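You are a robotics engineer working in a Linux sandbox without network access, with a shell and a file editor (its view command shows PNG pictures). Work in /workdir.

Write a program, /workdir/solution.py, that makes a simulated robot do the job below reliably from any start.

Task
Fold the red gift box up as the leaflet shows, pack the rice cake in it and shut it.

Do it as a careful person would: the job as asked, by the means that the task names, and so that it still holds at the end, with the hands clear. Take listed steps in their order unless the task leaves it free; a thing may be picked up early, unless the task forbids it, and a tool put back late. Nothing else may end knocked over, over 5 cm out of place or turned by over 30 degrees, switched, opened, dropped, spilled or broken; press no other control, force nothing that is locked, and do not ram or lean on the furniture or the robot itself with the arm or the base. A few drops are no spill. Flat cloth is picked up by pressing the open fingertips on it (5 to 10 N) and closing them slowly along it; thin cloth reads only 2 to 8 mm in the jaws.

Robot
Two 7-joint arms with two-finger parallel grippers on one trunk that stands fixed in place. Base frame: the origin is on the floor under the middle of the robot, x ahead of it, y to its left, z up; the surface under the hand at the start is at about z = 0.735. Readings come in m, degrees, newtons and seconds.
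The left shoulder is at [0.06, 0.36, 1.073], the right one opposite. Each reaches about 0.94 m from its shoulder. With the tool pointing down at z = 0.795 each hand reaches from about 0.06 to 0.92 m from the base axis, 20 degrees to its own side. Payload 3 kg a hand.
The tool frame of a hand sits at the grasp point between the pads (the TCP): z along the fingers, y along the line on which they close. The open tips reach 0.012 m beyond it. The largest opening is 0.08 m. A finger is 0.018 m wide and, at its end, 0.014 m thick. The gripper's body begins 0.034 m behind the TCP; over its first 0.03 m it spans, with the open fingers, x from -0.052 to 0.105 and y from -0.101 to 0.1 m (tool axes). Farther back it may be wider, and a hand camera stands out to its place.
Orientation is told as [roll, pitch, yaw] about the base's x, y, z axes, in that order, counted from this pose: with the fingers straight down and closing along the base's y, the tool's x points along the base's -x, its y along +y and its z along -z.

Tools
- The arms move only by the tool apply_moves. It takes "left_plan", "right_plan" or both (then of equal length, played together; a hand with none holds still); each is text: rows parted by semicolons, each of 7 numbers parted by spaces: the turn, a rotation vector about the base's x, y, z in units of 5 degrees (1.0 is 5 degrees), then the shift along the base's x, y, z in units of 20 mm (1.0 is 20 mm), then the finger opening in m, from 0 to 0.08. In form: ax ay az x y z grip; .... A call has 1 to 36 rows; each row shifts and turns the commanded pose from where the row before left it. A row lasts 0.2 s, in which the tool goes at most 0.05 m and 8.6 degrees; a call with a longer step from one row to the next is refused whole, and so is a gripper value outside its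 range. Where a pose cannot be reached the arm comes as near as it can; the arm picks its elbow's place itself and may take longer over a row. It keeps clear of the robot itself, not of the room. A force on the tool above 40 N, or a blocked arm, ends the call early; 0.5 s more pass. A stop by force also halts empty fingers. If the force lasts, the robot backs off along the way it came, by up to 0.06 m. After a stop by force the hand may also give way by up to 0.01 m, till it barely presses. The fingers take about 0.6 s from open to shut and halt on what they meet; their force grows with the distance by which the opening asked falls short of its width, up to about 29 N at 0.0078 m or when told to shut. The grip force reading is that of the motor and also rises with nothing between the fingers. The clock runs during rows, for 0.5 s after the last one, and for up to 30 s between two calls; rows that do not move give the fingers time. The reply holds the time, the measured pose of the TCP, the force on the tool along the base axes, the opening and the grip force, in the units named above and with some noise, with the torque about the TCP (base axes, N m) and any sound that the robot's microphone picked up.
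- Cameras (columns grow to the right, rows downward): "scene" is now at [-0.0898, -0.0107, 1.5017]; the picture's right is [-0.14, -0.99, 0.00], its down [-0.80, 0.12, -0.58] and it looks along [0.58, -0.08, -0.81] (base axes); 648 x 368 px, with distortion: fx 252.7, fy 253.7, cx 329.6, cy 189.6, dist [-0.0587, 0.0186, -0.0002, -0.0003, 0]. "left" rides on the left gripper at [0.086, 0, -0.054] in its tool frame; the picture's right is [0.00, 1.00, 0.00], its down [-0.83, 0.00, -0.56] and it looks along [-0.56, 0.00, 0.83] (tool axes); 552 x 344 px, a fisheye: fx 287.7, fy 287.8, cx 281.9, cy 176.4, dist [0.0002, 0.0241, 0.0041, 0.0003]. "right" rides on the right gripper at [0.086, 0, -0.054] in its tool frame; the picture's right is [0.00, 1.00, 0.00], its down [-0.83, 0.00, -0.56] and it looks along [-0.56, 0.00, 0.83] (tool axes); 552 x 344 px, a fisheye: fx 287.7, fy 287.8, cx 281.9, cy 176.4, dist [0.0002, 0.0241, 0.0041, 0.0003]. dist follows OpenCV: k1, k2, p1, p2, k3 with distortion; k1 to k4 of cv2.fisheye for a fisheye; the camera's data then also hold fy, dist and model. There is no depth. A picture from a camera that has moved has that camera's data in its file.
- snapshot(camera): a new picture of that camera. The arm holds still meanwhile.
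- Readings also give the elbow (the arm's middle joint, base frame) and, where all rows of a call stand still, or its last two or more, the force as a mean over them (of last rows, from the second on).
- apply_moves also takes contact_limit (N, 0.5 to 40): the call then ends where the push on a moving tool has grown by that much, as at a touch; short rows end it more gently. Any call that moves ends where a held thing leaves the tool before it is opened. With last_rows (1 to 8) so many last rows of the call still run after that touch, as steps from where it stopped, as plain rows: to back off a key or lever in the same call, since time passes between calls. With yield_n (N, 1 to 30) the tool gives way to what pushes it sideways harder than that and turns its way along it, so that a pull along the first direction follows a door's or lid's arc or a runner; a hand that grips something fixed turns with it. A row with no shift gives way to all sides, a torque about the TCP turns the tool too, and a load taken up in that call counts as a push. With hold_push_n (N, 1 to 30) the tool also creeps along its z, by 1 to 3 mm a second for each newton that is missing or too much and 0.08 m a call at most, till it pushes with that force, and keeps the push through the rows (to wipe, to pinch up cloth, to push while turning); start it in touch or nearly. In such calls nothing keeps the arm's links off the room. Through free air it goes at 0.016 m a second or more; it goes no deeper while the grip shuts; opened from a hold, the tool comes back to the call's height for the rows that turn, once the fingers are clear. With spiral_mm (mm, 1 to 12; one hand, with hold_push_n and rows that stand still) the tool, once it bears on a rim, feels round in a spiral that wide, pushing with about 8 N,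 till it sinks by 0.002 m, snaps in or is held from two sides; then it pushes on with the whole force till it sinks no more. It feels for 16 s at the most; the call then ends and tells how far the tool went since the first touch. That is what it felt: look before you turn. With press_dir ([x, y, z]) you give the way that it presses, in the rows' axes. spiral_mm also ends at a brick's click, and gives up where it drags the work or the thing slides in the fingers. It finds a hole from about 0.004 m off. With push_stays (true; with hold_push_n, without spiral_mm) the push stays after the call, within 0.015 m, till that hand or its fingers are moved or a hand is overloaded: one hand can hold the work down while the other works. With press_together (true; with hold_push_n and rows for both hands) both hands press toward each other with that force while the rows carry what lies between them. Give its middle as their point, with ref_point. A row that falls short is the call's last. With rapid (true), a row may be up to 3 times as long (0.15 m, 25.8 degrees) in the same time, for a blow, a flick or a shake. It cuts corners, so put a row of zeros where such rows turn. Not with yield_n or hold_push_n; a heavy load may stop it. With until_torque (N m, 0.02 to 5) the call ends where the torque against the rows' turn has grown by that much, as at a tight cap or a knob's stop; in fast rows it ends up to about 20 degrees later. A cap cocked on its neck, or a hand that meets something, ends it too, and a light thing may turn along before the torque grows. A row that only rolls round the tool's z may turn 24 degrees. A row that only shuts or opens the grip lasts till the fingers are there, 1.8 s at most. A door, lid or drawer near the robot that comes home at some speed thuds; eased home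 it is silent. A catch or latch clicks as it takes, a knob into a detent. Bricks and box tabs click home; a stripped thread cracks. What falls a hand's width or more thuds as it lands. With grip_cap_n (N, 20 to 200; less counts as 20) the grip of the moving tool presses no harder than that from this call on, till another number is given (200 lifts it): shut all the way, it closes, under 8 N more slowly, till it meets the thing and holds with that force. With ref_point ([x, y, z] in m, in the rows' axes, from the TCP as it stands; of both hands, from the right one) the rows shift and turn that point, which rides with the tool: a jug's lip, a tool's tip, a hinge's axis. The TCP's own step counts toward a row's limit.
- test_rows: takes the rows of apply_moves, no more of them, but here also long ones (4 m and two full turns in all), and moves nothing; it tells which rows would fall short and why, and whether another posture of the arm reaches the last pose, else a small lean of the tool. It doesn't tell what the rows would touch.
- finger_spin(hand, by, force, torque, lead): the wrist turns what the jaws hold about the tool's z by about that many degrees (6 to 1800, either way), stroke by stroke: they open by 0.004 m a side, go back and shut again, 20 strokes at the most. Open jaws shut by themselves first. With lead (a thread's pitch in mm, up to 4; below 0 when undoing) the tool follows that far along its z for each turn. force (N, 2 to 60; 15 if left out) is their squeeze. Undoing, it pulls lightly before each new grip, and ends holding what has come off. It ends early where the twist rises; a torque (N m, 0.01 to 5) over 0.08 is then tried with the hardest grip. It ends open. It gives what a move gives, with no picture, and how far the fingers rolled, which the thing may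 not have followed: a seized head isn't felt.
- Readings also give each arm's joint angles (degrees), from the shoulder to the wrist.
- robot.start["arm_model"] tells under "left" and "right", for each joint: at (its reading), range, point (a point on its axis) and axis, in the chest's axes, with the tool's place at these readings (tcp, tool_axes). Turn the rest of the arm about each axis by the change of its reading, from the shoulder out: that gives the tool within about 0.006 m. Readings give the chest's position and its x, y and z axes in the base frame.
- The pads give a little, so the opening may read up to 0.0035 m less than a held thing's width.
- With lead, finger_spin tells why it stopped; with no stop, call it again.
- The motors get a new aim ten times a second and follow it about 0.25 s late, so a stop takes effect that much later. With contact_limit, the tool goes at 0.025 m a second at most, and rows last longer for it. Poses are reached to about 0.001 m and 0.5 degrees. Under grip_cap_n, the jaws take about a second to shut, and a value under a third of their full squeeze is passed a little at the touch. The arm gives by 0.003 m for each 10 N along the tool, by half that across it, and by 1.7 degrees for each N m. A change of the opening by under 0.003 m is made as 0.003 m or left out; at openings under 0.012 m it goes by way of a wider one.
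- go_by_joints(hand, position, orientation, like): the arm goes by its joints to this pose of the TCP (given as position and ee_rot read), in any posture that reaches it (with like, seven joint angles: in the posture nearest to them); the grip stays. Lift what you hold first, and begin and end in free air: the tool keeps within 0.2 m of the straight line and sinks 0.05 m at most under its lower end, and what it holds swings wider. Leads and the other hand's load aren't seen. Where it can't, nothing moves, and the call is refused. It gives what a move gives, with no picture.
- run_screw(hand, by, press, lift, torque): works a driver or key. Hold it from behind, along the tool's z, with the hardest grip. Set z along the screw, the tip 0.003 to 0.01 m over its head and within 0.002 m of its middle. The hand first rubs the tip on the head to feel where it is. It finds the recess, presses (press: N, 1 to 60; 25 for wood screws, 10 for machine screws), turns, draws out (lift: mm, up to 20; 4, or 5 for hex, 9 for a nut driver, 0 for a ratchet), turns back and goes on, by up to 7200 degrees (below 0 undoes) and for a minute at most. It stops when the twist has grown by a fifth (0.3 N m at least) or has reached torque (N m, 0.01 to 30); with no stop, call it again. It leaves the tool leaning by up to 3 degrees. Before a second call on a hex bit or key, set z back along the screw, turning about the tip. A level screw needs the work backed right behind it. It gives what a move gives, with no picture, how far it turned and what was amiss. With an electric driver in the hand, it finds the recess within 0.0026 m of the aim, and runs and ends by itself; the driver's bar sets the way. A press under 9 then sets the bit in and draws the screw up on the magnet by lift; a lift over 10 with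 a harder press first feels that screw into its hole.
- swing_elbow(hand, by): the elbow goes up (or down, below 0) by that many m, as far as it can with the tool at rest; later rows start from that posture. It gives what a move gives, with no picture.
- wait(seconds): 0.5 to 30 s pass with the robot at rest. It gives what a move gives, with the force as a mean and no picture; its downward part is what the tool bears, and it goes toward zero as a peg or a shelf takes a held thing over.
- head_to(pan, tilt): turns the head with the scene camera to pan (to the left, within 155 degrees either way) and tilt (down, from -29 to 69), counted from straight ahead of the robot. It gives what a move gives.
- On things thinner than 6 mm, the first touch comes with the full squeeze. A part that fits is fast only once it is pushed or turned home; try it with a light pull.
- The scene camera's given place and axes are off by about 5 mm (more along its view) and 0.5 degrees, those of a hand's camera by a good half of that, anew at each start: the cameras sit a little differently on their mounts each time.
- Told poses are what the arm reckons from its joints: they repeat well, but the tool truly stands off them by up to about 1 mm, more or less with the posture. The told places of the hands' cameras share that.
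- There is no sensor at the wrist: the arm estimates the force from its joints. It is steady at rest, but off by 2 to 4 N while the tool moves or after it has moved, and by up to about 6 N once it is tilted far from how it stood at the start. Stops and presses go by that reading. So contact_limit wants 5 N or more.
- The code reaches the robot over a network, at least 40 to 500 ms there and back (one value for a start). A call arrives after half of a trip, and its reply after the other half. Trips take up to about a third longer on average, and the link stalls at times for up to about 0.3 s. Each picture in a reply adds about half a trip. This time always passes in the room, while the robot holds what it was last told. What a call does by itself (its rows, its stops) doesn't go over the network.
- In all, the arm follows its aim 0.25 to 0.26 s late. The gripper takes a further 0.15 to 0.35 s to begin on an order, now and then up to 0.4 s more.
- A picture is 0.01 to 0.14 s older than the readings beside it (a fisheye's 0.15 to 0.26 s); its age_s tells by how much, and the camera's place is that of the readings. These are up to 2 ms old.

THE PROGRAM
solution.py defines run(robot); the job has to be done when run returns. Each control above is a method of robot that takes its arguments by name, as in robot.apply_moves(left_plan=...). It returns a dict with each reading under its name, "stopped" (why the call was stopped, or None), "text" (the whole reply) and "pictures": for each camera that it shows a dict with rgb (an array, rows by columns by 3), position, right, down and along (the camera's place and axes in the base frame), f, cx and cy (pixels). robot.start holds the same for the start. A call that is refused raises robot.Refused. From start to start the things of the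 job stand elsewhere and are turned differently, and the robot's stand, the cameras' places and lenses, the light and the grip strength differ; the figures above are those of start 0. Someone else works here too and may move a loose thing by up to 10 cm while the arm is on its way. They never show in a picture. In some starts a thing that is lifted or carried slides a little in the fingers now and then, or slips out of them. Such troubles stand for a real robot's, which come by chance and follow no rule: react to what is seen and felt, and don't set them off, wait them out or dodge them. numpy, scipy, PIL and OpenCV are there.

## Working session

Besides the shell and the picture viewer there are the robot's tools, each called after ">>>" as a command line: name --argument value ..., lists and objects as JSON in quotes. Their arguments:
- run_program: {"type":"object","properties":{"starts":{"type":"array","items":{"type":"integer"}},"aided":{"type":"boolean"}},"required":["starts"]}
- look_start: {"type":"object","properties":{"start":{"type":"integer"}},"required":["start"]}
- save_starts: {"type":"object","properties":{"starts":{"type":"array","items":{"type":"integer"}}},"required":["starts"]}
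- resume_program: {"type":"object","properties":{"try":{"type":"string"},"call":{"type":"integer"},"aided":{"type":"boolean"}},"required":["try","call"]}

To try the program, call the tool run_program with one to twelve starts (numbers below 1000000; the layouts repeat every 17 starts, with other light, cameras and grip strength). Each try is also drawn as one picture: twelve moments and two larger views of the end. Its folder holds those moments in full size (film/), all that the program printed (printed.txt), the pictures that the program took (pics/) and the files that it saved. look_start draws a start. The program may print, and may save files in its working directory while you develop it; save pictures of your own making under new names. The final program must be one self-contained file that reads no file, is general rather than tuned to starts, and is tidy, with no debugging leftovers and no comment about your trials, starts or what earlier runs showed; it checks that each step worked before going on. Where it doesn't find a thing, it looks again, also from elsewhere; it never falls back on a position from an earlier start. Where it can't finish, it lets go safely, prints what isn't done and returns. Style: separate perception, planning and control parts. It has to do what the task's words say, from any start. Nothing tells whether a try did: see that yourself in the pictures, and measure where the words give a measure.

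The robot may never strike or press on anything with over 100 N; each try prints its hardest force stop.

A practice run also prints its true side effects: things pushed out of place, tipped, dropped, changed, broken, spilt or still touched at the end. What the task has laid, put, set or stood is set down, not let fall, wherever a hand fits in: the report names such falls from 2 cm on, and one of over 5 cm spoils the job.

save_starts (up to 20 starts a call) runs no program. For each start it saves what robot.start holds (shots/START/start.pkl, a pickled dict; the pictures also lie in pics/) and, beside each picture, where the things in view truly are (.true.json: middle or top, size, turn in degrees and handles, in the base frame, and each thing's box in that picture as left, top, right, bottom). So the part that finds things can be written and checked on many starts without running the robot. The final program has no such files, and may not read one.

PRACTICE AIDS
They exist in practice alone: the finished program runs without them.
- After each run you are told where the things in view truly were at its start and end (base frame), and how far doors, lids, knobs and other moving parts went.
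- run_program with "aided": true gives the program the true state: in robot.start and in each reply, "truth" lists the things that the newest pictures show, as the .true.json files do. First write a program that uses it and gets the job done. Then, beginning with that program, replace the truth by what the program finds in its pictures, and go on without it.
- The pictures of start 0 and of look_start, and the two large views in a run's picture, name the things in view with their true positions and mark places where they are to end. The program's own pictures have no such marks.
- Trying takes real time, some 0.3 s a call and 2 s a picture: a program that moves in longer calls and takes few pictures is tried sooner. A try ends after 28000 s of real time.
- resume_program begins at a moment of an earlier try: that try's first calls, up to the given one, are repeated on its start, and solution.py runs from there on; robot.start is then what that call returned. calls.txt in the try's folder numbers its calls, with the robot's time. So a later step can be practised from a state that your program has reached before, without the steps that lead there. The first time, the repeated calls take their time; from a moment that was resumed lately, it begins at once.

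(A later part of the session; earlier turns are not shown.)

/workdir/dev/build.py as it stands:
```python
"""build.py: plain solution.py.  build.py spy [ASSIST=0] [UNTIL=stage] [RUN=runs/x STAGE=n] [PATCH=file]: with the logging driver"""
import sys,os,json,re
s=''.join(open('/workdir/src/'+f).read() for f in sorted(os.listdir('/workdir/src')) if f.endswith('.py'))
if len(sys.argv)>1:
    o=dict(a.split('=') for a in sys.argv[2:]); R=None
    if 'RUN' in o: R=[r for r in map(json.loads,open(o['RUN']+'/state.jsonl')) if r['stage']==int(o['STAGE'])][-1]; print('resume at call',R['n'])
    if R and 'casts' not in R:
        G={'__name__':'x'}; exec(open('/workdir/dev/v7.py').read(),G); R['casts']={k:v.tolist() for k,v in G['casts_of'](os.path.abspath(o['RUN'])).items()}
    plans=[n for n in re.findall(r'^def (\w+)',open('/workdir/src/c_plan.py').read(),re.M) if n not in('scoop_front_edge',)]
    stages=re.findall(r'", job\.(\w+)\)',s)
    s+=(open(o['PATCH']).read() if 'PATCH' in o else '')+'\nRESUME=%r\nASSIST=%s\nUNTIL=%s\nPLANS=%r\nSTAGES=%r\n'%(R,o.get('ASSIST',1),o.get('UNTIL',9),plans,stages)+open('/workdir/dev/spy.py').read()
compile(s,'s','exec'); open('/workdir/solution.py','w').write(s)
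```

```bash
cd /workdir && export OMP_NUM_THREADS=1 OPENBLAS_NUM_THREADS=1 && python3 dev/build.py && awk 'length>120' solution.py | wc -l && python3 -m pyflakes solution.py 2>&1 | head; grep -n -i "open(\|truth\|print(" solution.py; cp -r src dev/src_bak10; cp solution.py dev/solution_v10.py
```

```text
0
python3.13: No module named pyflakes
1704:                print(f"Trying to {what}: it has not worked yet.")
1706:                print(f"Trying to {what}: {trouble}.")
2160:            print(f"Stopped: {reason}. Not done: {', '.join(name for name, _ in stages[index:])}.")
2164:    print("The box is folded, packed and shut.")
```

>>> run_program --starts '[726,727,728,729,730,731,732,733,734,735,736,737]'

```text
start 726: the program ran to its end; ended at 467 s after 244 calls; force stops 0; side effects: none; picture: runs/102_start726/film.png
truly, at the start (base frame, m): red gift box middle [0.437, -0.17, 0.745], turned -88.0 degrees; rice cake middle [0.479, 0.181, 0.756], turned -2.0 degrees; red gift box inside top [0.441, -0.17, 0.747], turned -88.0 degrees; red gift box right back ear middle [0.515, -0.282, 0.745], turned to 0.0 degrees (shut 90.0, open 0.0); red gift box right outer wall middle [0.441, -0.298, 0.745], turned to 0.0 degrees (shut 90.0, open 0.0); red gift box right wall top middle [0.442, -0.331, 0.745], turned to -0.0 degrees (shut 90.0, open 0.0); red gift box back wall middle [0.513, -0.167, 0.745], turned to -0.0 degrees (shut 90.0, open 0.0); red gift box right front ear middle [0.366, -0.287, 0.745], turned to -0.0 degrees (shut 90.0, open 0.0); red gift box right inner wall middle [0.443, -0.363, 0.745], turned to -0.0 degrees (shut 90.0, open 0.0); red gift box right lid wing middle [0.59, -0.273, 0.745], turned to 0.0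 degrees (shut 90.0, open 0.0); red gift box front wall middle [0.361, -0.172, 0.745], turned to 0.0 degrees (shut 90.0, open 0.0); red gift box lid middle [0.587, -0.165, 0.745], turned to -0.0 degrees (shut 90.0, open 0.0); gift box work board middle [0.622, -0.164, 0.739], turned -88.0 degrees; red gift box left inner wall middle [0.43, 0.023, 0.745], turned to -0.0 degrees (shut 90.0, open 0.0); red gift box left lid wing middle [0.583, -0.057, 0.745], turned to 0.0 degrees (shut 90.0, open 0.0); red gift box left back ear middle [0.507, -0.052, 0.745], turned to 0.0 degrees (shut 90.0, open 0.0)
truly, at the end (base frame, m): red gift box right wall top middle [0.461, -0.311, 0.805], turned to 88.4 degrees (shut 90.0, open 0.0); red gift box left wall top middle [0.453, -0.121, 0.805], turned to 85.1 degrees (shut 90.0, open 0.0); red gift box right outer wall middle [0.461, -0.314, 0.775], turned to 89.5 degrees (shut 90.0, open 0.0); red gift box left outer wall middle [0.453, -0.117, 0.775], turned to 89.5 degrees (shut 90.0, open 0.0); red gift box left lid wing middle [0.456, -0.128, 0.782], turned to 88.9 degrees (shut 90.0, open 0.0); red gift box right inner wall middle [0.461, -0.307, 0.776], turned to 90.9 degrees (shut 90.0, open 0.0); red gift box left inner wall middle [0.454, -0.124, 0.776], turned to 94.2 degrees (shut 90.0, open 0.0); red gift box lid middle [0.458, -0.216, 0.803], turned to 91.5 degrees (shut 90.0, open 0.0); red gift box front wall middle [0.41, -0.218, 0.775], turned to 89.5 degrees (shut 90.0, open 0.0); gift box work board middle [0.622, -0.164, 0.739], turned -88.0 degrees; gift box leaflet middle [0.801, -0.158, 0.877], turned -88.0 degrees
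truly, parts that move: red gift box right back ear turns from 90 (shut) to 0 (open) degrees: 0 at the start, -0.3 to 89.8 on the way, 89.4 at the end; red gift box right outer wall turns from 90 (shut) to 0 (open) degrees: 0 at the start, 0 to 90.4 on the way, 89.5 at the end; red gift box right wall top turns from 90 (shut) to 0 (open) degrees: -0 at the start, -0 to 92.2 on the way, 88.4 at the end; red gift box back wall turns from 90 (shut) to 0 (open) degrees: -0 at the start, -0 to 97.8 on the way, 89.6 at the end; red gift box right front ear turns from 90 (shut) to 0 (open) degrees: -0 at the start, -0 to 89.8 on the way, 89.4 at the end; red gift box right inner wall turns from 90 (shut) to 0 (open) degrees: -0 at the start, -0.2 to 108.8 on the way, 90.9 at the end; red gift box right lid wing turns from 90 (shut) to 0 (open) degrees: 0 at the start, -0.6 to 110.4 on the way, 88.9 at the end; red gift box front wall turns from 90 (shut) to 0 (open) degrees: 0 at the start, -0.8 to 89.6 on the way, 89.5 at the end
Trying to fold the right double wall: it has not worked yet.
The box is folded, packed and shut.

start 727: the program ran to its end; ended at 463 s after 253 calls; force stops 0; side effects: none; picture: runs/102_start727/film.png
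truly, at the start (base frame, m): red gift box middle [0.42, -0.109, 0.745], turned -89.0 degrees; rice cake middle [0.524, 0.124, 0.765], turned -92.0 degrees; red gift box inside top [0.424, -0.109, 0.747], turned -89.0 degrees; red gift box right inner wall middle [0.425, -0.302, 0.745], turned to -0.0 degrees (shut 90.0, open 0.0); red gift box right wall top middle [0.424, -0.27, 0.745], turned to -0.0 degrees (shut 90.0, open 0.0); red gift box right back ear middle [0.497, -0.222, 0.745], turned to 0.0 degrees (shut 90.0, open 0.0); red gift box right outer wall middle [0.423, -0.237, 0.745], turned to 0.0 degrees (shut 90.0, open 0.0); red gift box right lid wing middle [0.572, -0.214, 0.745], turned to 0.0 degrees (shut 90.0, open 0.0); red gift box left lid wing middle [0.567, 0.003, 0.745], turned to 0.0 degrees (shut 90.0, open 0.0); red gift box left inner wall middle [0.415, 0.083, 0.745], turned to -0.0 degrees (shut 90.0, open 0.0); red gift box left back ear middle [0.491, 0.008, 0.745], turned to 0.0 degrees (shut 90.0, open 0.0); red gift box right front ear middle [0.348, -0.226, 0.745], turned to -0.0 degrees (shut 90.0, open 0.0); red gift box left wall top middle [0.416, 0.051, 0.745], turned to -0.0 degrees (shut 90.0, open 0.0); red gift box left outer wall middle [0.417, 0.019, 0.745], turned to 0.0 degrees (shut 90.0, open 0.0); red gift box back wall middle [0.496, -0.107, 0.745], turned to -0.0 degrees (shut 90.0, open 0.0); red gift box lid middle [0.57, -0.106, 0.745], turned to -0.0 degrees (shut 90.0, open 0.0)
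truly, at the end (base frame, m): red gift box left wall top middle [0.467, -0.098, 0.805], turned to 83.4 degrees (shut 90.0, open 0.0); red gift box right wall top middle [0.457, -0.288, 0.804], turned to 89.0 degrees (shut 90.0, open 0.0); red gift box left outer wall middle [0.467, -0.095, 0.775], turned to 89.6 degrees (shut 90.0, open 0.0); red gift box right outer wall middle [0.457, -0.292, 0.775], turned to 89.5 degrees (shut 90.0, open 0.0); red gift box left inner wall middle [0.467, -0.102, 0.777], turned to 95.9 degrees (shut 90.0, open 0.0); red gift box right inner wall middle [0.457, -0.285, 0.776], turned to 90.3 degrees (shut 90.0, open 0.0); red gift box lid middle [0.463, -0.193, 0.803], turned to 91.5 degrees (shut 90.0, open 0.0); gift box work board middle [0.605, -0.105, 0.739], turned -89.0 degrees; red gift box front wall middle [0.415, -0.191, 0.775], turned to 89.6 degrees (shut 90.0, open 0.0); gift box leaflet middle [0.784, -0.1, 0.877], turned -89.0 degrees
truly, parts that move: red gift box right inner wall turns from 90 (shut) to 0 (open) degrees: -0 at the start, -0 to 109.7 on the way, 90.3 at the end; red gift box right wall top turns from 90 (shut) to 0 (open) degrees: -0 at the start, -0 to 91.8 on the way, 89 at the end; red gift box right back ear turns from 90 (shut) to 0 (open) degrees: 0 at the start, -0.3 to 89.8 on the way, 89.4 at the end; red gift box right outer wall turns from 90 (shut) to 0 (open) degrees: 0 at the start, 0 to 90.4 on the way, 89.5 at the end; red gift box right lid wing turns from 90 (shut) to 0 (open) degrees: 0 at the start, -0.9 to 106.3 on the way, 88.9 at the end; red gift box left lid wing turns from 90 (shut) to 0 (open) degrees: 0 at the start, 0 to 110.7 on the way, 88.9 at the end; red gift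 box left inner wall turns from 90 (shut) to 0 (open) degrees: -0 at the start, -0 to 110 on the way, 95.9 at the end; red gift box left back ear turns from 90 (shut) to 0 (open) degrees: 0 at the start, 0 to 90.3 on the way, 89.4 at the end
The box is folded, packed and shut.

start 728: the program ran to its end; ended at 583 s after 256 calls; force stops 0; side effects: none; picture: runs/102_start728/film.png
truly, at the start (base frame, m): red gift box middle [0.383, -0.075, 0.745], turned -89.0 degrees; rice cake middle [0.549, 0.181, 0.765], turned -161.0 degrees; red gift box inside top [0.387, -0.075, 0.747], turned -89.0 degrees; red gift box right lid wing middle [0.534, -0.181, 0.745], turned to 0.0 degrees (shut 90.0, open 0.0); red gift box right back ear middle [0.458, -0.189, 0.745], turned to 0.0 degrees (shut 90.0, open 0.0); red gift box right inner wall middle [0.385, -0.267, 0.745], turned to -0.0 degrees (shut 90.0, open 0.0); red gift box right wall top middle [0.384, -0.235, 0.745], turned to -0.0 degrees (shut 90.0, open 0.0); red gift box right outer wall middle [0.384, -0.203, 0.745], turned to 0.0 degrees (shut 90.0, open 0.0); red gift box lid middle [0.533, -0.073, 0.745], turned to -0.0 degrees (shut 90.0, open 0.0); red gift box back wall middle [0.459, -0.074, 0.745], turned to -0.0 degrees (shut 90.0, open 0.0); red gift box left lid wing middle [0.532, 0.035, 0.745], turned to 0.0 degrees (shut 90.0, open 0.0); red gift box right front ear middle [0.309, -0.19, 0.745], turned to -0.0 degrees (shut 90.0, open 0.0); gift box work board middle [0.568, -0.073, 0.739], turned -89.0 degrees; red gift box tuck flap middle [0.604, -0.072, 0.745], turned to -0.0 degrees (shut 90.0, open 0.0); gift box leaflet middle [0.746, -0.071, 0.877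], turned -89.0 degrees; red gift box left back ear middle [0.456, 0.041, 0.745], turned to 0.0 degrees (shut 90.0, open 0.0)
truly, at the end (base frame, m): red gift box right wall top middle [0.424, -0.245, 0.805], turned to 84.5 degrees (shut 90.0, open 0.0); red gift box left wall top middle [0.449, -0.056, 0.805], turned to 83.7 degrees (shut 90.0, open 0.0); red gift box right outer wall middle [0.424, -0.249, 0.775], turned to 89.5 degrees (shut 90.0, open 0.0); red gift box left outer wall middle [0.45, -0.053, 0.775], turned to 89.5 degrees (shut 90.0, open 0.0); red gift box right inner wall middle [0.425, -0.241, 0.776], turned to 94.8 degrees (shut 90.0, open 0.0); red gift box left inner wall middle [0.449, -0.06, 0.776], turned to 95.5 degrees (shut 90.0, open 0.0); gift box work board middle [0.568, -0.073, 0.739], turned -89.0 degrees; red gift box lid middle [0.438, -0.151, 0.803], turned to 91.5 degrees (shut 90.0, open 0.0); red gift box front wall middle [0.391, -0.145, 0.775], turned to 89.5 degrees (shut 90.0, open 0.0); gift box leaflet middle [0.747, -0.071, 0.877], turned -89.0 degrees
truly, parts that move: red gift box right lid wing turns from 90 (shut) to 0 (open) degrees: 0 at the start, -0.7 to 107.3 on the way, 88.9 at the end; red gift box right back ear turns from 90 (shut) to 0 (open) degrees: 0 at the start, -0.1 to 89.9 on the way, 89.4 at the end; red gift box right inner wall turns from 90 (shut) to 0 (open) degrees: -0 at the start, -0 to 105.2 on the way, 94.8 at the end; red gift box right wall top turns from 90 (shut) to 0 (open) degrees: -0 at the start, -0 to 92.4 on the way, 84.5 at the end; red gift box right outer wall turns from 90 (shut) to 0 (open) degrees: 0 at the start, 0 to 90.4 on the way, 89.5 at the end; red gift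 box lid turns from 90 (shut) to 0 (open) degrees: -0 at the start, -51.8 to 91.5 on the way, 91.5 at the end; red gift box back wall turns from 90 (shut) to 0 (open) degrees: -0 at the start, -0 to 98.3 on the way, 89.6 at the end; red gift box left lid wing turns from 90 (shut) to 0 (open) degrees: 0 at the start, 0 to 113.2 on the way, 88.9 at the end
Trying to guide the wings into the box: it has not worked yet.
The box is folded, packed and shut.

start 729: the program ran to its end; ended at 484 s after 263 calls; force stops 0; side effects: none; picture: runs/102_start729/film.png
truly, at the start (base frame, m): red gift box middle [0.364, -0.133, 0.745], turned -88.0 degrees; rice cake middle [0.507, 0.112, 0.765], turned 130.0 degrees; red gift box inside top [0.368, -0.132, 0.747], turned -88.0 degrees; red gift box right lid wing middle [0.517, -0.236, 0.745], turned to 0.0 degrees (shut 90.0, open 0.0); red gift box right back ear middle [0.442, -0.245, 0.745], turned to 0.0 degrees (shut 90.0, open 0.0); red gift box right inner wall middle [0.37, -0.325, 0.745], turned to -0.0 degrees (shut 90.0, open 0.0); red gift box right wall top middle [0.369, -0.293, 0.745], turned to -0.0 degrees (shut 90.0, open 0.0); red gift box right outer wall middle [0.368, -0.261, 0.745], turned to 0.0 degrees (shut 90.0, open 0.0); gift box leaflet middle [0.727, -0.121, 0.877], turned -88.0 degrees; red gift box left lid wing middle [0.51, -0.02, 0.745], turned to 0.0 degrees (shut 90.0, open 0.0); red gift box lid middle [0.514, -0.128, 0.745], turned to -0.0 degrees (shut 90.0, open 0.0); red gift box tuck flap middle [0.585, -0.126, 0.745], turned to -0.0 degrees (shut 90.0, open 0.0); red gift box left back ear middle [0.434, -0.015, 0.745], turned to 0.0 degrees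 (shut 90.0, open 0.0); gift box work board middle [0.549, -0.127, 0.739], turned -88.0 degrees; red gift box left inner wall middle [0.358, 0.06, 0.745], turned to -0.0 degrees (shut 90.0, open 0.0); red gift box left wall top middle [0.359, 0.028, 0.745], turned to -0.0 degrees (shut 90.0, open 0.0)
truly, at the end (base frame, m): red gift box middle [0.438, -0.215, 0.745], turned -94.0 degrees; rice cake middle [0.442, -0.215, 0.769], turned -93.0 degrees; red gift box inside top [0.442, -0.215, 0.747], turned -94.0 degrees; red gift box lid middle [0.521, -0.22, 0.832], turned to -51.3 degrees (shut 90.0, open 0.0); red gift box left lid wing middle [0.514, -0.127, 0.848], turned to 74.1 degrees (shut 90.0, open 0.0); red gift box right wall top middle [0.432, -0.31, 0.804], turned to 89.0 degrees (shut 90.0, open 0.0); red gift box back wall middle [0.485, -0.218, 0.775], turned to 89.2 degrees (shut 90.0, open 0.0); red gift box front wall middle [0.392, -0.212, 0.775], turned to 90.2 degrees (shut 90.0, open 0.0); red gift box left wall top middle [0.444, -0.12, 0.804], turned to 89.7 degrees (shut 90.0, open 0.0); red gift box tuck flap middle [0.577, -0.224, 0.875], turned to -1.4 degrees (shut 90.0, open 0.0); red gift box right lid wing middle [0.514, -0.328, 0.832], turned to 0.2 degrees (shut 90.0, open 0.0); red gift box right inner wall middle [0.433, -0.306, 0.776], turned to 90.3 degrees (shut 90.0, open 0.0); red gift box left inner wall middle [0.444, -0.124, 0.776], turned to 89.6 degrees (shut 90.0, open 0.0); red gift box right outer wall middle [0.432, -0.313, 0.775], turned to 89.5 degrees (shut 90.0, open 0.0); red gift box right back ear middle [0.459, -0.312, 0.774], turned to 89.4 degrees (shut 90.0, open 0.0); red gift box right front ear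 middle [0.406, -0.308, 0.773], turned to 89.4 degrees (shut 90.0, open 0.0)
truly, parts that move: red gift box right lid wing turns from 90 (shut) to 0 (open) degrees: 0 at the start, -0.5 to 0.3 on the way, 0.2 at the end; red gift box right back ear turns from 90 (shut) to 0 (open) degrees: 0 at the start, -0.2 to 90.1 on the way, 89.4 at the end; red gift box right inner wall turns from 90 (shut) to 0 (open) degrees: -0 at the start, -0 to 107.4 on the way, 90.3 at the end; red gift box right wall top turns from 90 (shut) to 0 (open) degrees: -0 at the start, -0 to 92.7 on the way, 89 at the end; red gift box right outer wall turns from 90 (shut) to 0 (open) degrees: 0 at the start, 0 to 90.4 on the way, 89.5 at the end; red gift box left lid wing turns from 90 (shut) to 0 (open) degrees: 0 at the start, 0 to 74.3 on the way, 74.1 at the end; red gift box lid turns from 90 (shut) to 0 (open) degrees: -0 at the start, -59.1 to 4 on the way, -51.3 at the end; red gift box tuck flap turns from 90 (shut) to 0 (open) degrees: -0 at the start, -1.5 to 2.1 on the way, -1.4 at the end
Trying to pack the rice cake: a hand fell short.
Trying to pack the rice cake: a hand fell short.
Trying to line the rice cake up: stopped in row 3 (left hand): the force on the tool changed by as much as was asked; the commanded pose now lies on the row's line, as far along as the tool got.
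Trying to line the rice cake up: stopped in row 3 (left hand): the force on the tool changed by as much as was asked; the commanded pose now lies on the row's line, as far along as the tool got.
Trying to line the rice cake up: stopped in row 3 (left hand): the force on the tool changed by as much as was asked; the commanded pose now lies on the row's line, as far along as the tool got.
Stopped: could not line the rice cake up. Not done: packing the rice cake, lid wings and tuck flap, shutting the lid.

start 730: the program ran to its end; ended at 467 s after 252 calls; force stops 0; side effects: none; picture: runs/102_start730/film.png
truly, at the start (base frame, m): red gift box middle [0.476, -0.072, 0.745], turned -87.0 degrees; rice cake middle [0.621, 0.244, 0.761], turned -33.0 degrees; red gift box inside top [0.48, -0.071, 0.747], turned -87.0 degrees; red gift box right back ear middle [0.556, -0.183, 0.745], turned to 0.0 degrees (shut 90.0, open 0.0); red gift box right outer wall middle [0.482, -0.199, 0.745], turned to -0.0 degrees (shut 90.0, open 0.0); red gift box right wall top middle [0.484, -0.232, 0.745], turned to -0.0 degrees (shut 90.0, open 0.0); red gift box left inner wall middle [0.467, 0.121, 0.745], turned to -0.0 degrees (shut 90.0, open 0.0); red gift box right lid wing middle [0.631, -0.173, 0.745], turned to 0.0 degrees (shut 90.0, open 0.0); red gift box right inner wall middle [0.485, -0.264, 0.745], turned to -0.0 degrees (shut 90.0, open 0.0); red gift box back wall middle [0.552, -0.068, 0.745], turned to -0.0 degrees (shut 90.0, open 0.0); red gift box left lid wing middle [0.621, 0.044, 0.745], turned to 0.0 degrees (shut 90.0, open 0.0); red gift box right front ear middle [0.407, -0.19, 0.745], turned to -0.0 degrees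 (shut 90.0, open 0.0); red gift box left back ear middle [0.545, 0.047, 0.745], turned to 0.0 degrees (shut 90.0, open 0.0); red gift box lid middle [0.626, -0.064, 0.745], turned to -0.0 degrees (shut 90.0, open 0.0); red gift box left wall top middle [0.469, 0.089, 0.745], turned to -0.0 degrees (shut 90.0, open 0.0); red gift box front wall middle [0.4, -0.075, 0.745], turned to 0.0 degrees (shut 90.0, open 0.0)
truly, at the end (base frame, m): red gift box left wall top middle [0.467, -0.063, 0.805], turned to 82.9 degrees (shut 90.0, open 0.0); red gift box right wall top middle [0.455, -0.253, 0.805], turned to 86.9 degrees (shut 90.0, open 0.0); red gift box right outer wall middle [0.455, -0.257, 0.775], turned to 89.5 degrees (shut 90.0, open 0.0); red gift box left outer wall middle [0.468, -0.06, 0.775], turned to 89.6 degrees (shut 90.0, open 0.0); red gift box left lid wing middle [0.469, -0.071, 0.782], turned to 88.9 degrees (shut 90.0, open 0.0); red gift box left inner wall middle [0.467, -0.067, 0.777], turned to 96.4 degrees (shut 90.0, open 0.0); red gift box right inner wall middle [0.455, -0.249, 0.776], turned to 92.4 degrees (shut 90.0, open 0.0); red gift box lid middle [0.463, -0.158, 0.803], turned to 91.5 degrees (shut 90.0, open 0.0); red gift box front wall middle [0.415, -0.155, 0.775], turned to 89.6 degrees (shut 90.0, open 0.0); gift box work board middle [0.661, -0.063, 0.739], turned -87.0 degrees; gift box leaflet middle [0.84, -0.054, 0.877], turned -87.0 degrees
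truly, parts that move: red gift box right back ear turns from 90 (shut) to 0 (open) degrees: 0 at the start, -0.1 to 89.8 on the way, 89.4 at the end; red gift box right outer wall turns from 90 (shut) to 0 (open) degrees: -0 at the start, -0 to 90.4 on the way, 89.5 at the end; red gift box right wall top turns from 90 (shut) to 0 (open) degrees: -0 at the start, -0 to 92.4 on the way, 86.9 at the end; red gift box left inner wall turns from 90 (shut) to 0 (open) degrees: -0 at the start, -0 to 108.3 on the way, 96.4 at the end; red gift box right lid wing turns from 90 (shut) to 0 (open) degrees: 0 at the start, -0.3 to 104.6 on the way, 88.9 at the end; red gift box right inner wall turns from 90 (shut) to 0 (open) degrees: -0 at the start, -0 to 110.7 on the way, 92.4 at the end; red gift box back wall turns from 90 (shut) to 0 (open) degrees: -0 at the start, -0 to 91.3 on the way, 89.7 at the end; red gift box left lid wing turns from 90 (shut) to 0 (open) degrees: 0 at the start, 0 to 114.5 on the way, 88.9 at the end
The box is folded, packed and shut.

start 731: the program ran to its end; ended at 390 s after 208 calls; force stops 0; side effects: none; picture: runs/102_start731/film.png
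truly, at the start (base frame, m): red gift box middle [0.386, -0.192, 0.745], turned -89.0 degrees; rice cake middle [0.488, 0.082, 0.765], turned -3.0 degrees; red gift box inside top [0.39, -0.192, 0.747], turned -89.0 degrees; red gift box right inner wall middle [0.389, -0.384, 0.745], turned to -0.0 degrees (shut 90.0, open 0.0); red gift box right back ear middle [0.462, -0.305, 0.745], turned to 0.0 degrees (shut 90.0, open 0.0); red gift box right lid wing middle [0.538, -0.297, 0.745], turned to 0.0 degrees (shut 90.0, open 0.0); red gift box right wall top middle [0.389, -0.352, 0.745], turned to -0.0 degrees (shut 90.0, open 0.0); red gift box right outer wall middle [0.388, -0.32, 0.745], turned to 0.0 degrees (shut 90.0, open 0.0); red gift box left lid wing middle [0.534, -0.08, 0.745], turned to 0.0 degrees (shut 90.0, open 0.0); red gift box left back ear middle [0.458, -0.075, 0.745], turned to 0.0 degrees (shut 90.0, open 0.0); red gift box left inner wall middle [0.382, 0.001, 0.745], turned to -0.0 degrees (shut 90.0, open 0.0); red gift box right front ear middle [0.314, -0.308, 0.745], turned to -0.0 degrees (shut 90.0, open 0.0); red gift box left wall top middle [0.383, -0.031, 0.745], turned to -0.0 degrees (shut 90.0, open 0.0); gift box leaflet middle [0.749, -0.185, 0.877], turned -89.0 degrees; red gift box lid middle [0.536, -0.189, 0.745], turned to -0.0 degrees (shut 90.0, open 0.0); red gift box left outer wall middle [0.383, -0.064, 0.745], turned to 0.0 degrees (shut 90.0, open 0.0)
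truly, at the end (base frame, m): red gift box middle [0.444, -0.304, 0.745], turned -83.0 degrees; rice cake middle [0.423, -0.259, 0.802], turned 102.0 degrees; red gift box inside top [0.448, -0.303, 0.747], turned -83.0 degrees; red gift box front wall middle [0.397, -0.309, 0.775], turned to 89.5 degrees (shut 90.0, open 0.0); red gift box left wall top middle [0.432, -0.209, 0.805], turned to 85.0 degrees (shut 90.0, open 0.0); red gift box lid middle [0.525, -0.294, 0.833], turned to -48.9 degrees (shut 90.0, open 0.0); red gift box back wall middle [0.49, -0.298, 0.775], turned to 89.2 degrees (shut 90.0, open 0.0); red gift box left inner wall middle [0.433, -0.213, 0.776], turned to 94.3 degrees (shut 90.0, open 0.0); red gift box left lid wing middle [0.5, -0.203, 0.849], turned to 73.6 degrees (shut 90.0, open 0.0); red gift box left outer wall middle [0.432, -0.206, 0.775], turned to 89.5 degrees (shut 90.0, open 0.0); red gift box right wall top middle [0.455, -0.398, 0.805], turned to 88.1 degrees (shut 90.0, open 0.0); red gift box left back ear middle [0.459, -0.206, 0.774], turned to 89.4 degrees (shut 90.0, open 0.0); red gift box right inner wall middle [0.454, -0.394, 0.776], turned to 91.2 degrees (shut 90.0, open 0.0); red gift box right outer wall middle [0.455, -0.402, 0.775], turned to 89.5 degrees (shut 90.0, open 0.0); red gift box right back ear middle [0.481, -0.395, 0.774], turned to 89.4 degrees (shut 90.0, open 0.0); red gift box tuck flap middle [0.579, -0.288, 0.879], turned to -1.4 degrees (shut 90.0, open 0.0)
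truly, parts that move: red gift box right inner wall turns from 90 (shut) to 0 (open) degrees: -0 at the start, -0 to 110.7 on the way, 91.2 at the end; red gift box right back ear turns from 90 (shut) to 0 (open) degrees: 0 at the start, -0.1 to 89.8 on the way, 89.4 at the end; red gift box right lid wing turns from 90 (shut) to 0 (open) degrees: 0 at the start, -0.6 to 0.8 on the way, 0.2 at the end; red gift box right wall top turns from 90 (shut) to 0 (open) degrees: -0 at the start, -0 to 91.7 on the way, 88.1 at the end; red gift box right outer wall turns from 90 (shut) to 0 (open) degrees: 0 at the start, 0 to 90.3 on the way, 89.5 at the end; red gift box left lid wing turns from 90 (shut) to 0 (open) degrees: 0 at the start, 0 to 74.2 on the way, 73.6 at the end; red gift box left back ear turns from 90 (shut) to 0 (open) degrees: 0 at the start, 0 to 90.5 on the way, 89.4 at the end; red gift box left inner wall turns from 90 (shut) to 0 (open) degrees: -0 at the start, -0 to 107.1 on the way, 94.3 at the end
Trying to pack the rice cake: a hand fell short.
Trying to line the rice cake up: a hand fell short.
Trying to line the rice cake up: a hand fell short.
Trying to line the rice cake up: a hand fell short.
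Stopped: could not line the rice cake up. Not done: packing the rice cake, lid wings and tuck flap, shutting the lid.

start 732: the program ran to its end; ended at 495 s after 258 calls; force stops 0; side effects: none; picture: runs/102_start732/film.png
truly, at the start (base frame, m): red gift box middle [0.425, -0.085, 0.745], turned -91.0 degrees; rice cake middle [0.563, 0.227, 0.761], turned 50.0 degrees; red gift box inside top [0.429, -0.085, 0.747], turned -91.0 degrees; red gift box right lid wing middle [0.574, -0.195, 0.745], turned to 0.0 degrees (shut 90.0, open 0.0); red gift box right back ear middle [0.499, -0.201, 0.745], turned to 0.0 degrees (shut 90.0, open 0.0); gift box leaflet middle [0.789, -0.089, 0.877], turned -91.0 degrees; red gift box lid middle [0.576, -0.086, 0.745], turned to -0.0 degrees (shut 90.0, open 0.0); red gift box tuck flap middle [0.646, -0.087, 0.745], turned to -0.0 degrees (shut 90.0, open 0.0); gift box work board middle [0.61, -0.087, 0.739], turned -91.0 degrees; red gift box back wall middle [0.501, -0.086, 0.745], turned to -0.0 degrees (shut 90.0, open 0.0); red gift box right outer wall middle [0.424, -0.213, 0.745], turned to 0.0 degrees (shut 90.0, open 0.0); red gift box right wall top middle [0.424, -0.246, 0.745], turned to -0.0 degrees (shut 90.0, open 0.0); red gift box right inner wall middle [0.423, -0.278, 0.745], turned to -0.0 degrees (shut 90.0, open 0.0); red gift box left lid wing middle [0.576, 0.022, 0.745], turned to 0.0 degrees (shut 90.0, open 0.0); red gift box right front ear middle [0.35, -0.199, 0.745], turned to -0.0 degrees (shut 90.0, open 0.0); red gift box left back ear middle [0.501, 0.029, 0.745], turned to 0.0 degrees (shut 90.0, open 0.0)
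truly, at the end (base frame, m): red gift box left wall top middle [0.468, -0.074, 0.805], turned to 83.2 degrees (shut 90.0, open 0.0); red gift box right wall top middle [0.475, -0.264, 0.804], turned to 89.0 degrees (shut 90.0, open 0.0); red gift box right outer wall middle [0.475, -0.267, 0.775], turned to 89.5 degrees (shut 90.0, open 0.0); red gift box left outer wall middle [0.468, -0.07, 0.775], turned to 89.6 degrees (shut 90.0, open 0.0); red gift box left lid wing middle [0.47, -0.081, 0.781], turned to 89.0 degrees (shut 90.0, open 0.0); red gift box left inner wall middle [0.468, -0.077, 0.777], turned to 96.0 degrees (shut 90.0, open 0.0); red gift box right inner wall middle [0.475, -0.26, 0.776], turned to 90.3 degrees (shut 90.0, open 0.0); red gift box lid middle [0.472, -0.169, 0.803], turned to 91.5 degrees (shut 90.0, open 0.0); gift box work board middle [0.611, -0.087, 0.739], turned -91.0 degrees; red gift box front wall middle [0.425, -0.17, 0.775], turned to 89.6 degrees (shut 90.0, open 0.0); gift box leaflet middle [0.789, -0.089, 0.877], turned -91.0 degrees
truly, parts that move: red gift box right lid wing turns from 90 (shut) to 0 (open) degrees: 0 at the start, -0.9 to 109.4 on the way, 88.9 at the end; red gift box right back ear turns from 90 (shut) to 0 (open) degrees: 0 at the start, -0.2 to 89.8 on the way, 89.4 at the end; red gift box lid turns from 90 (shut) to 0 (open) degrees: -0 at the start, -51.5 to 91.5 on the way, 91.5 at the end; red gift box tuck flap turns from 90 (shut) to 0 (open) degrees: -0 at the start, -1.5 to 117 on the way, 88 at the end; red gift box back wall turns from 90 (shut) to 0 (open) degrees: -0 at the start, -0 to 97.5 on the way, 89.6 at the end; red gift box right outer wall turns from 90 (shut)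 to 0 (open) degrees: 0 at the start, 0 to 90.4 on the way, 89.5 at the end; red gift box right wall top turns from 90 (shut) to 0 (open) degrees: -0 at the start, -0 to 92.3 on the way, 89 at the end; red gift box right inner wall turns from 90 (shut) to 0 (open) degrees: -0 at the start, -0.4 to 109.6 on the way, 90.3 at the end
Trying to fold the right double wall: it has not worked yet.
The box is folded, packed and shut.

start 733: the program ran to its end; ended at 510 s after 262 calls; force stops 0; side effects: none; picture: runs/102_start733/film.png
truly, at the start (base frame, m): red gift box middle [0.37, -0.021, 0.745], turned -90.0 degrees; rice cake middle [0.546, 0.253, 0.765], turned -139.0 degrees; red gift box inside top [0.374, -0.021, 0.747], turned -90.0 degrees; red gift box right lid wing middle [0.52, -0.128, 0.745], turned to 0.0 degrees (shut 90.0, open 0.0); red gift box right back ear middle [0.445, -0.135, 0.745], turned to 0.0 degrees (shut 90.0, open 0.0); gift box leaflet middle [0.734, -0.019, 0.877], turned -90.0 degrees; red gift box lid middle [0.521, -0.02, 0.745], turned to -0.0 degrees (shut 90.0, open 0.0); red gift box tuck flap middle [0.591, -0.02, 0.745], turned to -0.0 degrees (shut 90.0, open 0.0); gift box work board middle [0.555, -0.02, 0.739], turned -90.0 degrees; red gift box right wall top middle [0.371, -0.181, 0.745], turned to -0.0 degrees (shut 90.0, open 0.0); red gift box right outer wall middle [0.37, -0.149, 0.745], turned to 0.0 degrees (shut 90.0, open 0.0); red gift box back wall middle [0.446, -0.02, 0.745], turned to -0.0 degrees (shut 90.0, open 0.0); red gift box right inner wall middle [0.371, -0.213, 0.745], turned to -0.0 degrees (shut 90.0, open 0.0); red gift box left inner wall middle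 [0.369, 0.172, 0.745], turned to -0.0 degrees (shut 90.0, open 0.0); red gift box left lid wing middle [0.52, 0.088, 0.745], turned to 0.0 degrees (shut 90.0, open 0.0); red gift box left back ear middle [0.444, 0.095, 0.745], turned to 0.0 degrees (shut 90.0, open 0.0)
truly, at the end (base frame, m): red gift box right wall top middle [0.457, -0.262, 0.805], turned to 81.4 degrees (shut 90.0, open 0.0); red gift box left wall top middle [0.445, -0.071, 0.805], turned to 82.3 degrees (shut 90.0, open 0.0); red gift box right outer wall middle [0.457, -0.265, 0.775], turned to 89.6 degrees (shut 90.0, open 0.0); red gift box left outer wall middle [0.445, -0.068, 0.775], turned to 89.6 degrees (shut 90.0, open 0.0); red gift box right inner wall middle [0.456, -0.258, 0.777], turned to 97.8 degrees (shut 90.0, open 0.0); red gift box left inner wall middle [0.446, -0.075, 0.777], turned to 97.0 degrees (shut 90.0, open 0.0); gift box work board middle [0.555, -0.02, 0.739], turned -90.0 degrees; red gift box lid middle [0.452, -0.166, 0.803], turned to 91.5 degrees (shut 90.0, open 0.0); red gift box front wall middle [0.404, -0.169, 0.775], turned to 89.6 degrees (shut 90.0, open 0.0); gift box leaflet middle [0.734, -0.019, 0.877], turned -90.0 degrees
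truly, parts that move: red gift box right lid wing turns from 90 (shut) to 0 (open) degrees: 0 at the start, -0.9 to 105.8 on the way, 88.9 at the end; red gift box right back ear turns from 90 (shut) to 0 (open) degrees: 0 at the start, -0.2 to 89.8 on the way, 89.4 at the end; red gift box lid turns from 90 (shut) to 0 (open) degrees: -0 at the start, -51.9 to 91.5 on the way, 91.5 at the end; red gift box tuck flap turns from 90 (shut) to 0 (open) degrees: -0 at the start, -1.5 to 118.7 on the way, 88.1 at the end; red gift box right wall top turns from 90 (shut) to 0 (open) degrees: -0 at the start, -0 to 92.6 on the way, 81.4 at the end; red gift box right outer wall turns from 90 (shut) to 0 (open) degrees: 0 at the start, 0 to 90.4 on the way, 89.6 at the end; red gift box back wall turns from 90 (shut) to 0 (open) degrees: -0 at the start, -0 to 97.7 on the way, 89.6 at the end; red gift box right inner wall turns from 90 (shut) to 0 (open) degrees: -0 at the start, -0.4 to 110.4 on the way, 97.8 at the end
Trying to fold the right double wall: it has not worked yet.
The box is folded, packed and shut.

start 734: the program ran to its end; ended at 520 s after 258 calls; force stops 0; side effects: none; picture: runs/102_start734/film.png
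truly, at the start (base frame, m): red gift box middle [0.409, -0.23, 0.745], turned -88.0 degrees; rice cake middle [0.55, 0.029, 0.765], turned -34.0 degrees; red gift box inside top [0.413, -0.23, 0.747], turned -88.0 degrees; red gift box right back ear middle [0.487, -0.343, 0.745], turned to 0.0 degrees (shut 90.0, open 0.0); red gift box right lid wing middle [0.562, -0.334, 0.745], turned to 0.0 degrees (shut 90.0, open 0.0); red gift box right inner wall middle [0.414, -0.423, 0.745], turned to -0.0 degrees (shut 90.0, open 0.0); red gift box right wall top middle [0.414, -0.391, 0.745], turned to -0.0 degrees (shut 90.0, open 0.0); red gift box right outer wall middle [0.413, -0.358, 0.745], turned to 0.0 degrees (shut 90.0, open 0.0); red gift box back wall middle [0.485, -0.228, 0.745], turned to -0.0 degrees (shut 90.0, open 0.0); red gift box right front ear middle [0.338, -0.347, 0.745], turned to -0.0 degrees (shut 90.0, open 0.0); red gift box left inner wall middle [0.404, -0.037, 0.745], turned to -0.0 degrees (shut 90.0, open 0.0); red gift box lid middle [0.559, -0.226, 0.745], turned to -0.0 degrees (shut 90.0, open 0.0); red gift box left wall top middle [0.405, -0.069, 0.745], turned to -0.0 degrees (shut 90.0, open 0.0); gift box work board middle [0.594, -0.225, 0.739], turned -88.0 degrees; red gift box tuck flap middle [0.63, -0.224, 0.745], turned to -0.0 degrees (shut 90.0, open 0.0); red gift box left outer wall middle [0.405, -0.102, 0.745], turned to 0.0 degrees (shut 90.0, open 0.0)
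truly, at the end (base frame, m): red gift box left wall top middle [0.453, -0.077, 0.804], turned to 89.2 degrees (shut 90.0, open 0.0); red gift box right wall top middle [0.438, -0.267, 0.805], turned to 84.7 degrees (shut 90.0, open 0.0); red gift box left outer wall middle [0.454, -0.073, 0.775], turned to 89.5 degrees (shut 90.0, open 0.0); red gift box right outer wall middle [0.438, -0.27, 0.775], turned to 89.5 degrees (shut 90.0, open 0.0); red gift box left inner wall middle [0.453, -0.081, 0.776], turned to 90.1 degrees (shut 90.0, open 0.0); red gift box right inner wall middle [0.439, -0.263, 0.776], turned to 94.5 degrees (shut 90.0, open 0.0); red gift box lid middle [0.447, -0.172, 0.803], turned to 91.5 degrees (shut 90.0, open 0.0); red gift box front wall middle [0.399, -0.168, 0.775], turned to 89.3 degrees (shut 90.0, open 0.0); gift box work board middle [0.594, -0.225, 0.739], turned -88.0 degrees; gift box leaflet middle [0.773, -0.22, 0.877], turned -88.0 degrees
truly, parts that move: red gift box right back ear turns from 90 (shut) to 0 (open) degrees: 0 at the start, -0.1 to 89.8 on the way, 89.4 at the end; red gift box right lid wing turns from 90 (shut) to 0 (open) degrees: 0 at the start, -0.5 to 106.5 on the way, 88.9 at the end; red gift box right inner wall turns from 90 (shut) to 0 (open) degrees: -0 at the start, -0 to 111.1 on the way, 94.5 at the end; red gift box right wall top turns from 90 (shut) to 0 (open) degrees: -0 at the start, -0 to 91.8 on the way, 84.7 at the end; red gift box right outer wall turns from 90 (shut) to 0 (open) degrees: 0 at the start, 0 to 90.4 on the way, 89.5 at the end; red gift box back wall turns from 90 (shut) to 0 (open) degrees: -0 at the start, -0 to 98.1 on the way, 89.7 at the end; red gift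 box right front ear turns from 90 (shut) to 0 (open) degrees: -0 at the start, -0 to 89.8 on the way, 89.4 at the end; red gift box left inner wall turns from 90 (shut) to 0 (open) degrees: -0 at the start, -0 to 110 on the way, 90.1 at the end
The box is folded, packed and shut.

start 735: the program ran to its end; ended at 462 s after 261 calls; force stops 1, the hardest at 40 N; side effects: none; picture: runs/102_start735/film.png
truly, at the start (base frame, m): red gift box middle [0.376, -0.14, 0.745], turned -86.0 degrees; rice cake middle [0.486, 0.136, 0.765], turned -11.0 degrees; red gift box inside top [0.38, -0.14, 0.747], turned -86.0 degrees; red gift box right back ear middle [0.457, -0.25, 0.745], turned to 0.0 degrees (shut 90.0, open 0.0); red gift box right inner wall middle [0.388, -0.333, 0.745], turned to -0.0 degrees (shut 90.0, open 0.0); red gift box right wall top middle [0.386, -0.301, 0.745], turned to -0.0 degrees (shut 90.0, open 0.0); red gift box right lid wing middle [0.532, -0.239, 0.745], turned to 0.0 degrees (shut 90.0, open 0.0); red gift box right outer wall middle [0.384, -0.268, 0.745], turned to 0.0 degrees (shut 90.0, open 0.0); red gift box right front ear middle [0.308, -0.259, 0.745], turned to -0.0 degrees (shut 90.0, open 0.0); red gift box back wall middle [0.452, -0.135, 0.745], turned to -0.0 degrees (shut 90.0, open 0.0); red gift box lid middle [0.526, -0.131, 0.745], turned to -0.0 degrees (shut 90.0, open 0.0); gift box work board middle [0.56, -0.129, 0.739], turned -86.0 degrees; red gift box tuck flap middle [0.596, -0.126, 0.745], turned to -0.0 degrees (shut 90.0, open 0.0); gift box leaflet middle [0.739, -0.118, 0.877], turned -86.0 degrees; red gift box front wall middle [0.3, -0.145, 0.745], turned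 to 0.0 degrees (shut 90.0, open 0.0); red gift box left lid wing middle [0.519, -0.023, 0.745], turned to 0.0 degrees (shut 90.0, open 0.0)
truly, at the end (base frame, m): red gift box left wall top middle [0.465, -0.113, 0.804], turned to 89.9 degrees (shut 90.0, open 0.0); red gift box right wall top middle [0.451, -0.303, 0.805], turned to 81.4 degrees (shut 90.0, open 0.0); red gift box left outer wall middle [0.466, -0.109, 0.775], turned to 89.5 degrees (shut 90.0, open 0.0); red gift box right outer wall middle [0.451, -0.306, 0.775], turned to 89.6 degrees (shut 90.0, open 0.0); red gift box left inner wall middle [0.465, -0.117, 0.776], turned to 89.4 degrees (shut 90.0, open 0.0); red gift box right inner wall middle [0.451, -0.299, 0.777], turned to 97.8 degrees (shut 90.0, open 0.0); gift box work board middle [0.56, -0.129, 0.739], turned -86.0 degrees; red gift box lid middle [0.459, -0.208, 0.803], turned to 91.5 degrees (shut 90.0, open 0.0); red gift box front wall middle [0.412, -0.204, 0.775], turned to 89.7 degrees (shut 90.0, open 0.0); gift box leaflet middle [0.739, -0.118, 0.877], turned -86.0 degrees
truly, parts that move: red gift box right back ear turns from 90 (shut) to 0 (open) degrees: 0 at the start, -0.1 to 90.1 on the way, 89.4 at the end; red gift box right inner wall turns from 90 (shut) to 0 (open) degrees: -0 at the start, -0 to 106.9 on the way, 97.8 at the end; red gift box right wall top turns from 90 (shut) to 0 (open) degrees: -0 at the start, -0 to 91.9 on the way, 81.4 at the end; red gift box right lid wing turns from 90 (shut) to 0 (open) degrees: 0 at the start, -0.5 to 103.6 on the way, 88.9 at the end; red gift box right outer wall turns from 90 (shut) to 0 (open) degrees: 0 at the start, 0 to 90.4 on the way, 89.6 at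 the end; red gift box right front ear turns from 90 (shut) to 0 (open) degrees: -0 at the start, -0 to 90 on the way, 89.4 at the end; red gift box back wall turns from 90 (shut) to 0 (open) degrees: -0 at the start, -0 to 97.9 on the way, 89.7 at the end; red gift box lid turns from 90 (shut) to 0 (open) degrees: -0 at the start, -51.5 to 91.5 on the way, 91.5 at the end
Trying to line the rice cake up: the rice cake is no longer where it was.
The box is folded, packed and shut.

start 736: the program ran to its end; ended at 525 s after 246 calls; force stops 0; side effects: none; picture: runs/102_start736/film.png
truly, at the start (base frame, m): red gift box middle [0.464, -0.135, 0.745], turned -88.0 degrees; rice cake middle [0.605, 0.14, 0.765], turned 11.0 degrees; red gift box inside top [0.468, -0.135, 0.747], turned -88.0 degrees; red gift box right back ear middle [0.543, -0.247, 0.745], turned to 0.0 degrees (shut 90.0, open 0.0); red gift box right lid wing middle [0.618, -0.238, 0.745], turned to 0.0 degrees (shut 90.0, open 0.0); red gift box right inner wall middle [0.472, -0.328, 0.745], turned to -0.0 degrees (shut 90.0, open 0.0); red gift box right wall top middle [0.47, -0.296, 0.745], turned to -0.0 degrees (shut 90.0, open 0.0); red gift box right outer wall middle [0.469, -0.263, 0.745], turned to 0.0 degrees (shut 90.0, open 0.0); red gift box right front ear middle [0.394, -0.253, 0.745], turned to -0.0 degrees (shut 90.0, open 0.0); red gift box back wall middle [0.54, -0.132, 0.745], turned to -0.0 degrees (shut 90.0, open 0.0); red gift box lid middle [0.615, -0.129, 0.745], turned to -0.0 degrees (shut 90.0, open 0.0); gift box work board middle [0.649, -0.128, 0.739], turned -88.0 degrees; red gift box tuck flap middle [0.685, -0.127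, 0.745], turned to -0.0 degrees (shut 90.0, open 0.0); red gift box left inner wall middle [0.457, 0.057, 0.745], turned to -0.0 degrees (shut 90.0, open 0.0); red gift box left wall top middle [0.458, 0.025, 0.745], turned to -0.0 degrees (shut 90.0, open 0.0); red gift box left back ear middle [0.534, -0.017, 0.745], turned to 0.0 degrees (shut 90.0, open 0.0)
truly, at the end (base frame, m): red gift box left wall top middle [0.471, -0.064, 0.805], turned to 83.3 degrees (shut 90.0, open 0.0); red gift box right wall top middle [0.47, -0.254, 0.805], turned to 87.7 degrees (shut 90.0, open 0.0); red gift box right outer wall middle [0.47, -0.258, 0.775], turned to 89.5 degrees (shut 90.0, open 0.0); red gift box left outer wall middle [0.472, -0.061, 0.775], turned to 89.6 degrees (shut 90.0, open 0.0); red gift box left inner wall middle [0.471, -0.068, 0.777], turned to 95.9 degrees (shut 90.0, open 0.0); red gift box right inner wall middle [0.47, -0.251, 0.776], turned to 91.6 degrees (shut 90.0, open 0.0); red gift box lid middle [0.472, -0.159, 0.803], turned to 91.5 degrees (shut 90.0, open 0.0); red gift box front wall middle [0.424, -0.159, 0.775], turned to 89.6 degrees (shut 90.0, open 0.0); gift box work board middle [0.649, -0.128, 0.739], turned -88.0 degrees; gift box leaflet middle [0.828, -0.121, 0.877], turned -88.0 degrees
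truly, parts that move: red gift box right back ear turns from 90 (shut) to 0 (open) degrees: 0 at the start, -0.1 to 89.9 on the way, 89.4 at the end; red gift box right lid wing turns from 90 (shut) to 0 (open) degrees: 0 at the start, -0.8 to 107.2 on the way, 88.9 at the end; red gift box right inner wall turns from 90 (shut) to 0 (open) degrees: -0 at the start, -0 to 111 on the way, 91.6 at the end; red gift box right wall top turns from 90 (shut) to 0 (open) degrees: -0 at the start, -0 to 92.1 on the way, 87.7 at the end; red gift box right outer wall turns from 90 (shut) to 0 (open) degrees: 0 at the start, 0 to 90.4 on the way, 89.5 at the end; red gift box right front ear turns from 90 (shut) to 0 (open) degrees: -0 at the start, -0 to 89.9 on the way, 89.4 at the end; red gift box back wall turns from 90 (shut) to 0 (open) degrees: -0 at the start, -0 to 98.1 on the way, 90.3 at the end; red gift box lid turns from 90 (shut) to 0 (open) degrees: -0 at the start, -51.6 to 91.5 on the way, 91.5 at the end
The box is folded, packed and shut.

start 737: the program ran to its end; ended at 498 s after 248 calls; force stops 1, the hardest at 40 N; side effects: none; picture: runs/102_start737/film.png
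truly, at the start (base frame, m): red gift box middle [0.434, -0.14, 0.745], turned -91.0 degrees; rice cake middle [0.545, 0.095, 0.765], turned 59.0 degrees; red gift box inside top [0.438, -0.14, 0.747], turned -91.0 degrees; red gift box left inner wall middle [0.439, 0.053, 0.745], turned to -0.0 degrees (shut 90.0, open 0.0); red gift box left wall top middle [0.438, 0.021, 0.745], turned to -0.0 degrees (shut 90.0, open 0.0); red gift box left outer wall middle [0.437, -0.012, 0.745], turned to 0.0 degrees (shut 90.0, open 0.0); red gift box left back ear middle [0.511, -0.026, 0.745], turned to 0.0 degrees (shut 90.0, open 0.0); red gift box left front ear middle [0.362, -0.023, 0.745], turned to -0.0 degrees (shut 90.0, open 0.0); red gift box left lid wing middle [0.587, -0.035, 0.745], turned to 0.0 degrees (shut 90.0, open 0.0); red gift box right back ear middle [0.506, -0.256, 0.745], turned to 0.0 degrees (shut 90.0, open 0.0); red gift box right outer wall middle [0.431, -0.268, 0.745], turned to 0.0 degrees (shut 90.0, open 0.0); red gift box right wall top middle [0.43, -0.3, 0.745], turned to -0.0 degrees (shut 90.0, open 0.0); red gift box back wall middle [0.51, -0.141, 0.745], turned to -0.0 degrees (shut 90.0, open 0.0); red gift box right inner wall middle [0.429, -0.332, 0.745], turned to -0.0 degrees (shut 90.0, open 0.0); red gift box right lid wing middle [0.581, -0.251, 0.745], turned to 0.0 degrees (shut 90.0, open 0.0); red gift box right front ear middle [0.357, -0.253, 0.745], turned to -0.0 degrees (shut 90.0, open 0.0)
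truly, at the end (base frame, m): red gift box left wall top middle [0.476, -0.12, 0.805], turned to 82.4 degrees (shut 90.0, open 0.0); red gift box right wall top middle [0.461, -0.31, 0.805], turned to 86.9 degrees (shut 90.0, open 0.0); red gift box right outer wall middle [0.461, -0.313, 0.775], turned to 89.5 degrees (shut 90.0, open 0.0); red gift box left outer wall middle [0.476, -0.117, 0.775], turned to 89.6 degrees (shut 90.0, open 0.0); red gift box left inner wall middle [0.475, -0.124, 0.777], turned to 96.8 degrees (shut 90.0, open 0.0); red gift box right inner wall middle [0.462, -0.306, 0.776], turned to 92.4 degrees (shut 90.0, open 0.0); red gift box lid middle [0.47, -0.215, 0.803], turned to 91.5 degrees (shut 90.0, open 0.0); gift box work board middle [0.619, -0.144, 0.739], turned -91.0 degrees; red gift box front wall middle [0.422, -0.211, 0.775], turned to 89.7 degrees (shut 90.0, open 0.0); gift box leaflet middle [0.798, -0.148, 0.877], turned -91.0 degrees
truly, parts that move: red gift box left inner wall turns from 90 (shut) to 0 (open) degrees: -0 at the start, -0 to 108.4 on the way, 96.8 at the end; red gift box left wall top turns from 90 (shut) to 0 (open) degrees: -0 at the start, -0.3 to 98.1 on the way, 82.4 at the end; red gift box left outer wall turns from 90 (shut) to 0 (open) degrees: 0 at the start, 0 to 90.5 on the way, 89.6 at the end; red gift box left back ear turns from 90 (shut) to 0 (open) degrees: 0 at the start, 0 to 90.4 on the way, 89.4 at the end; red gift box left front ear turns from 90 (shut) to 0 (open) degrees: -0 at the start, -0 to 90.3 on the way, 89.4 at the end; red gift box left lid wing turns from 90 (shut) to 0 (open) degrees: 0 at the start, 0 to 109.6 on the way, 88.9 at the end; red gift box right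 back ear turns from 90 (shut) to 0 (open) degrees: 0 at the start, -0.1 to 90 on the way, 89.4 at the end; red gift box right outer wall turns from 90 (shut) to 0 (open) degrees: 0 at the start, 0 to 90.4 on the way, 89.5 at the end
The box is folded, packed and shut.
```

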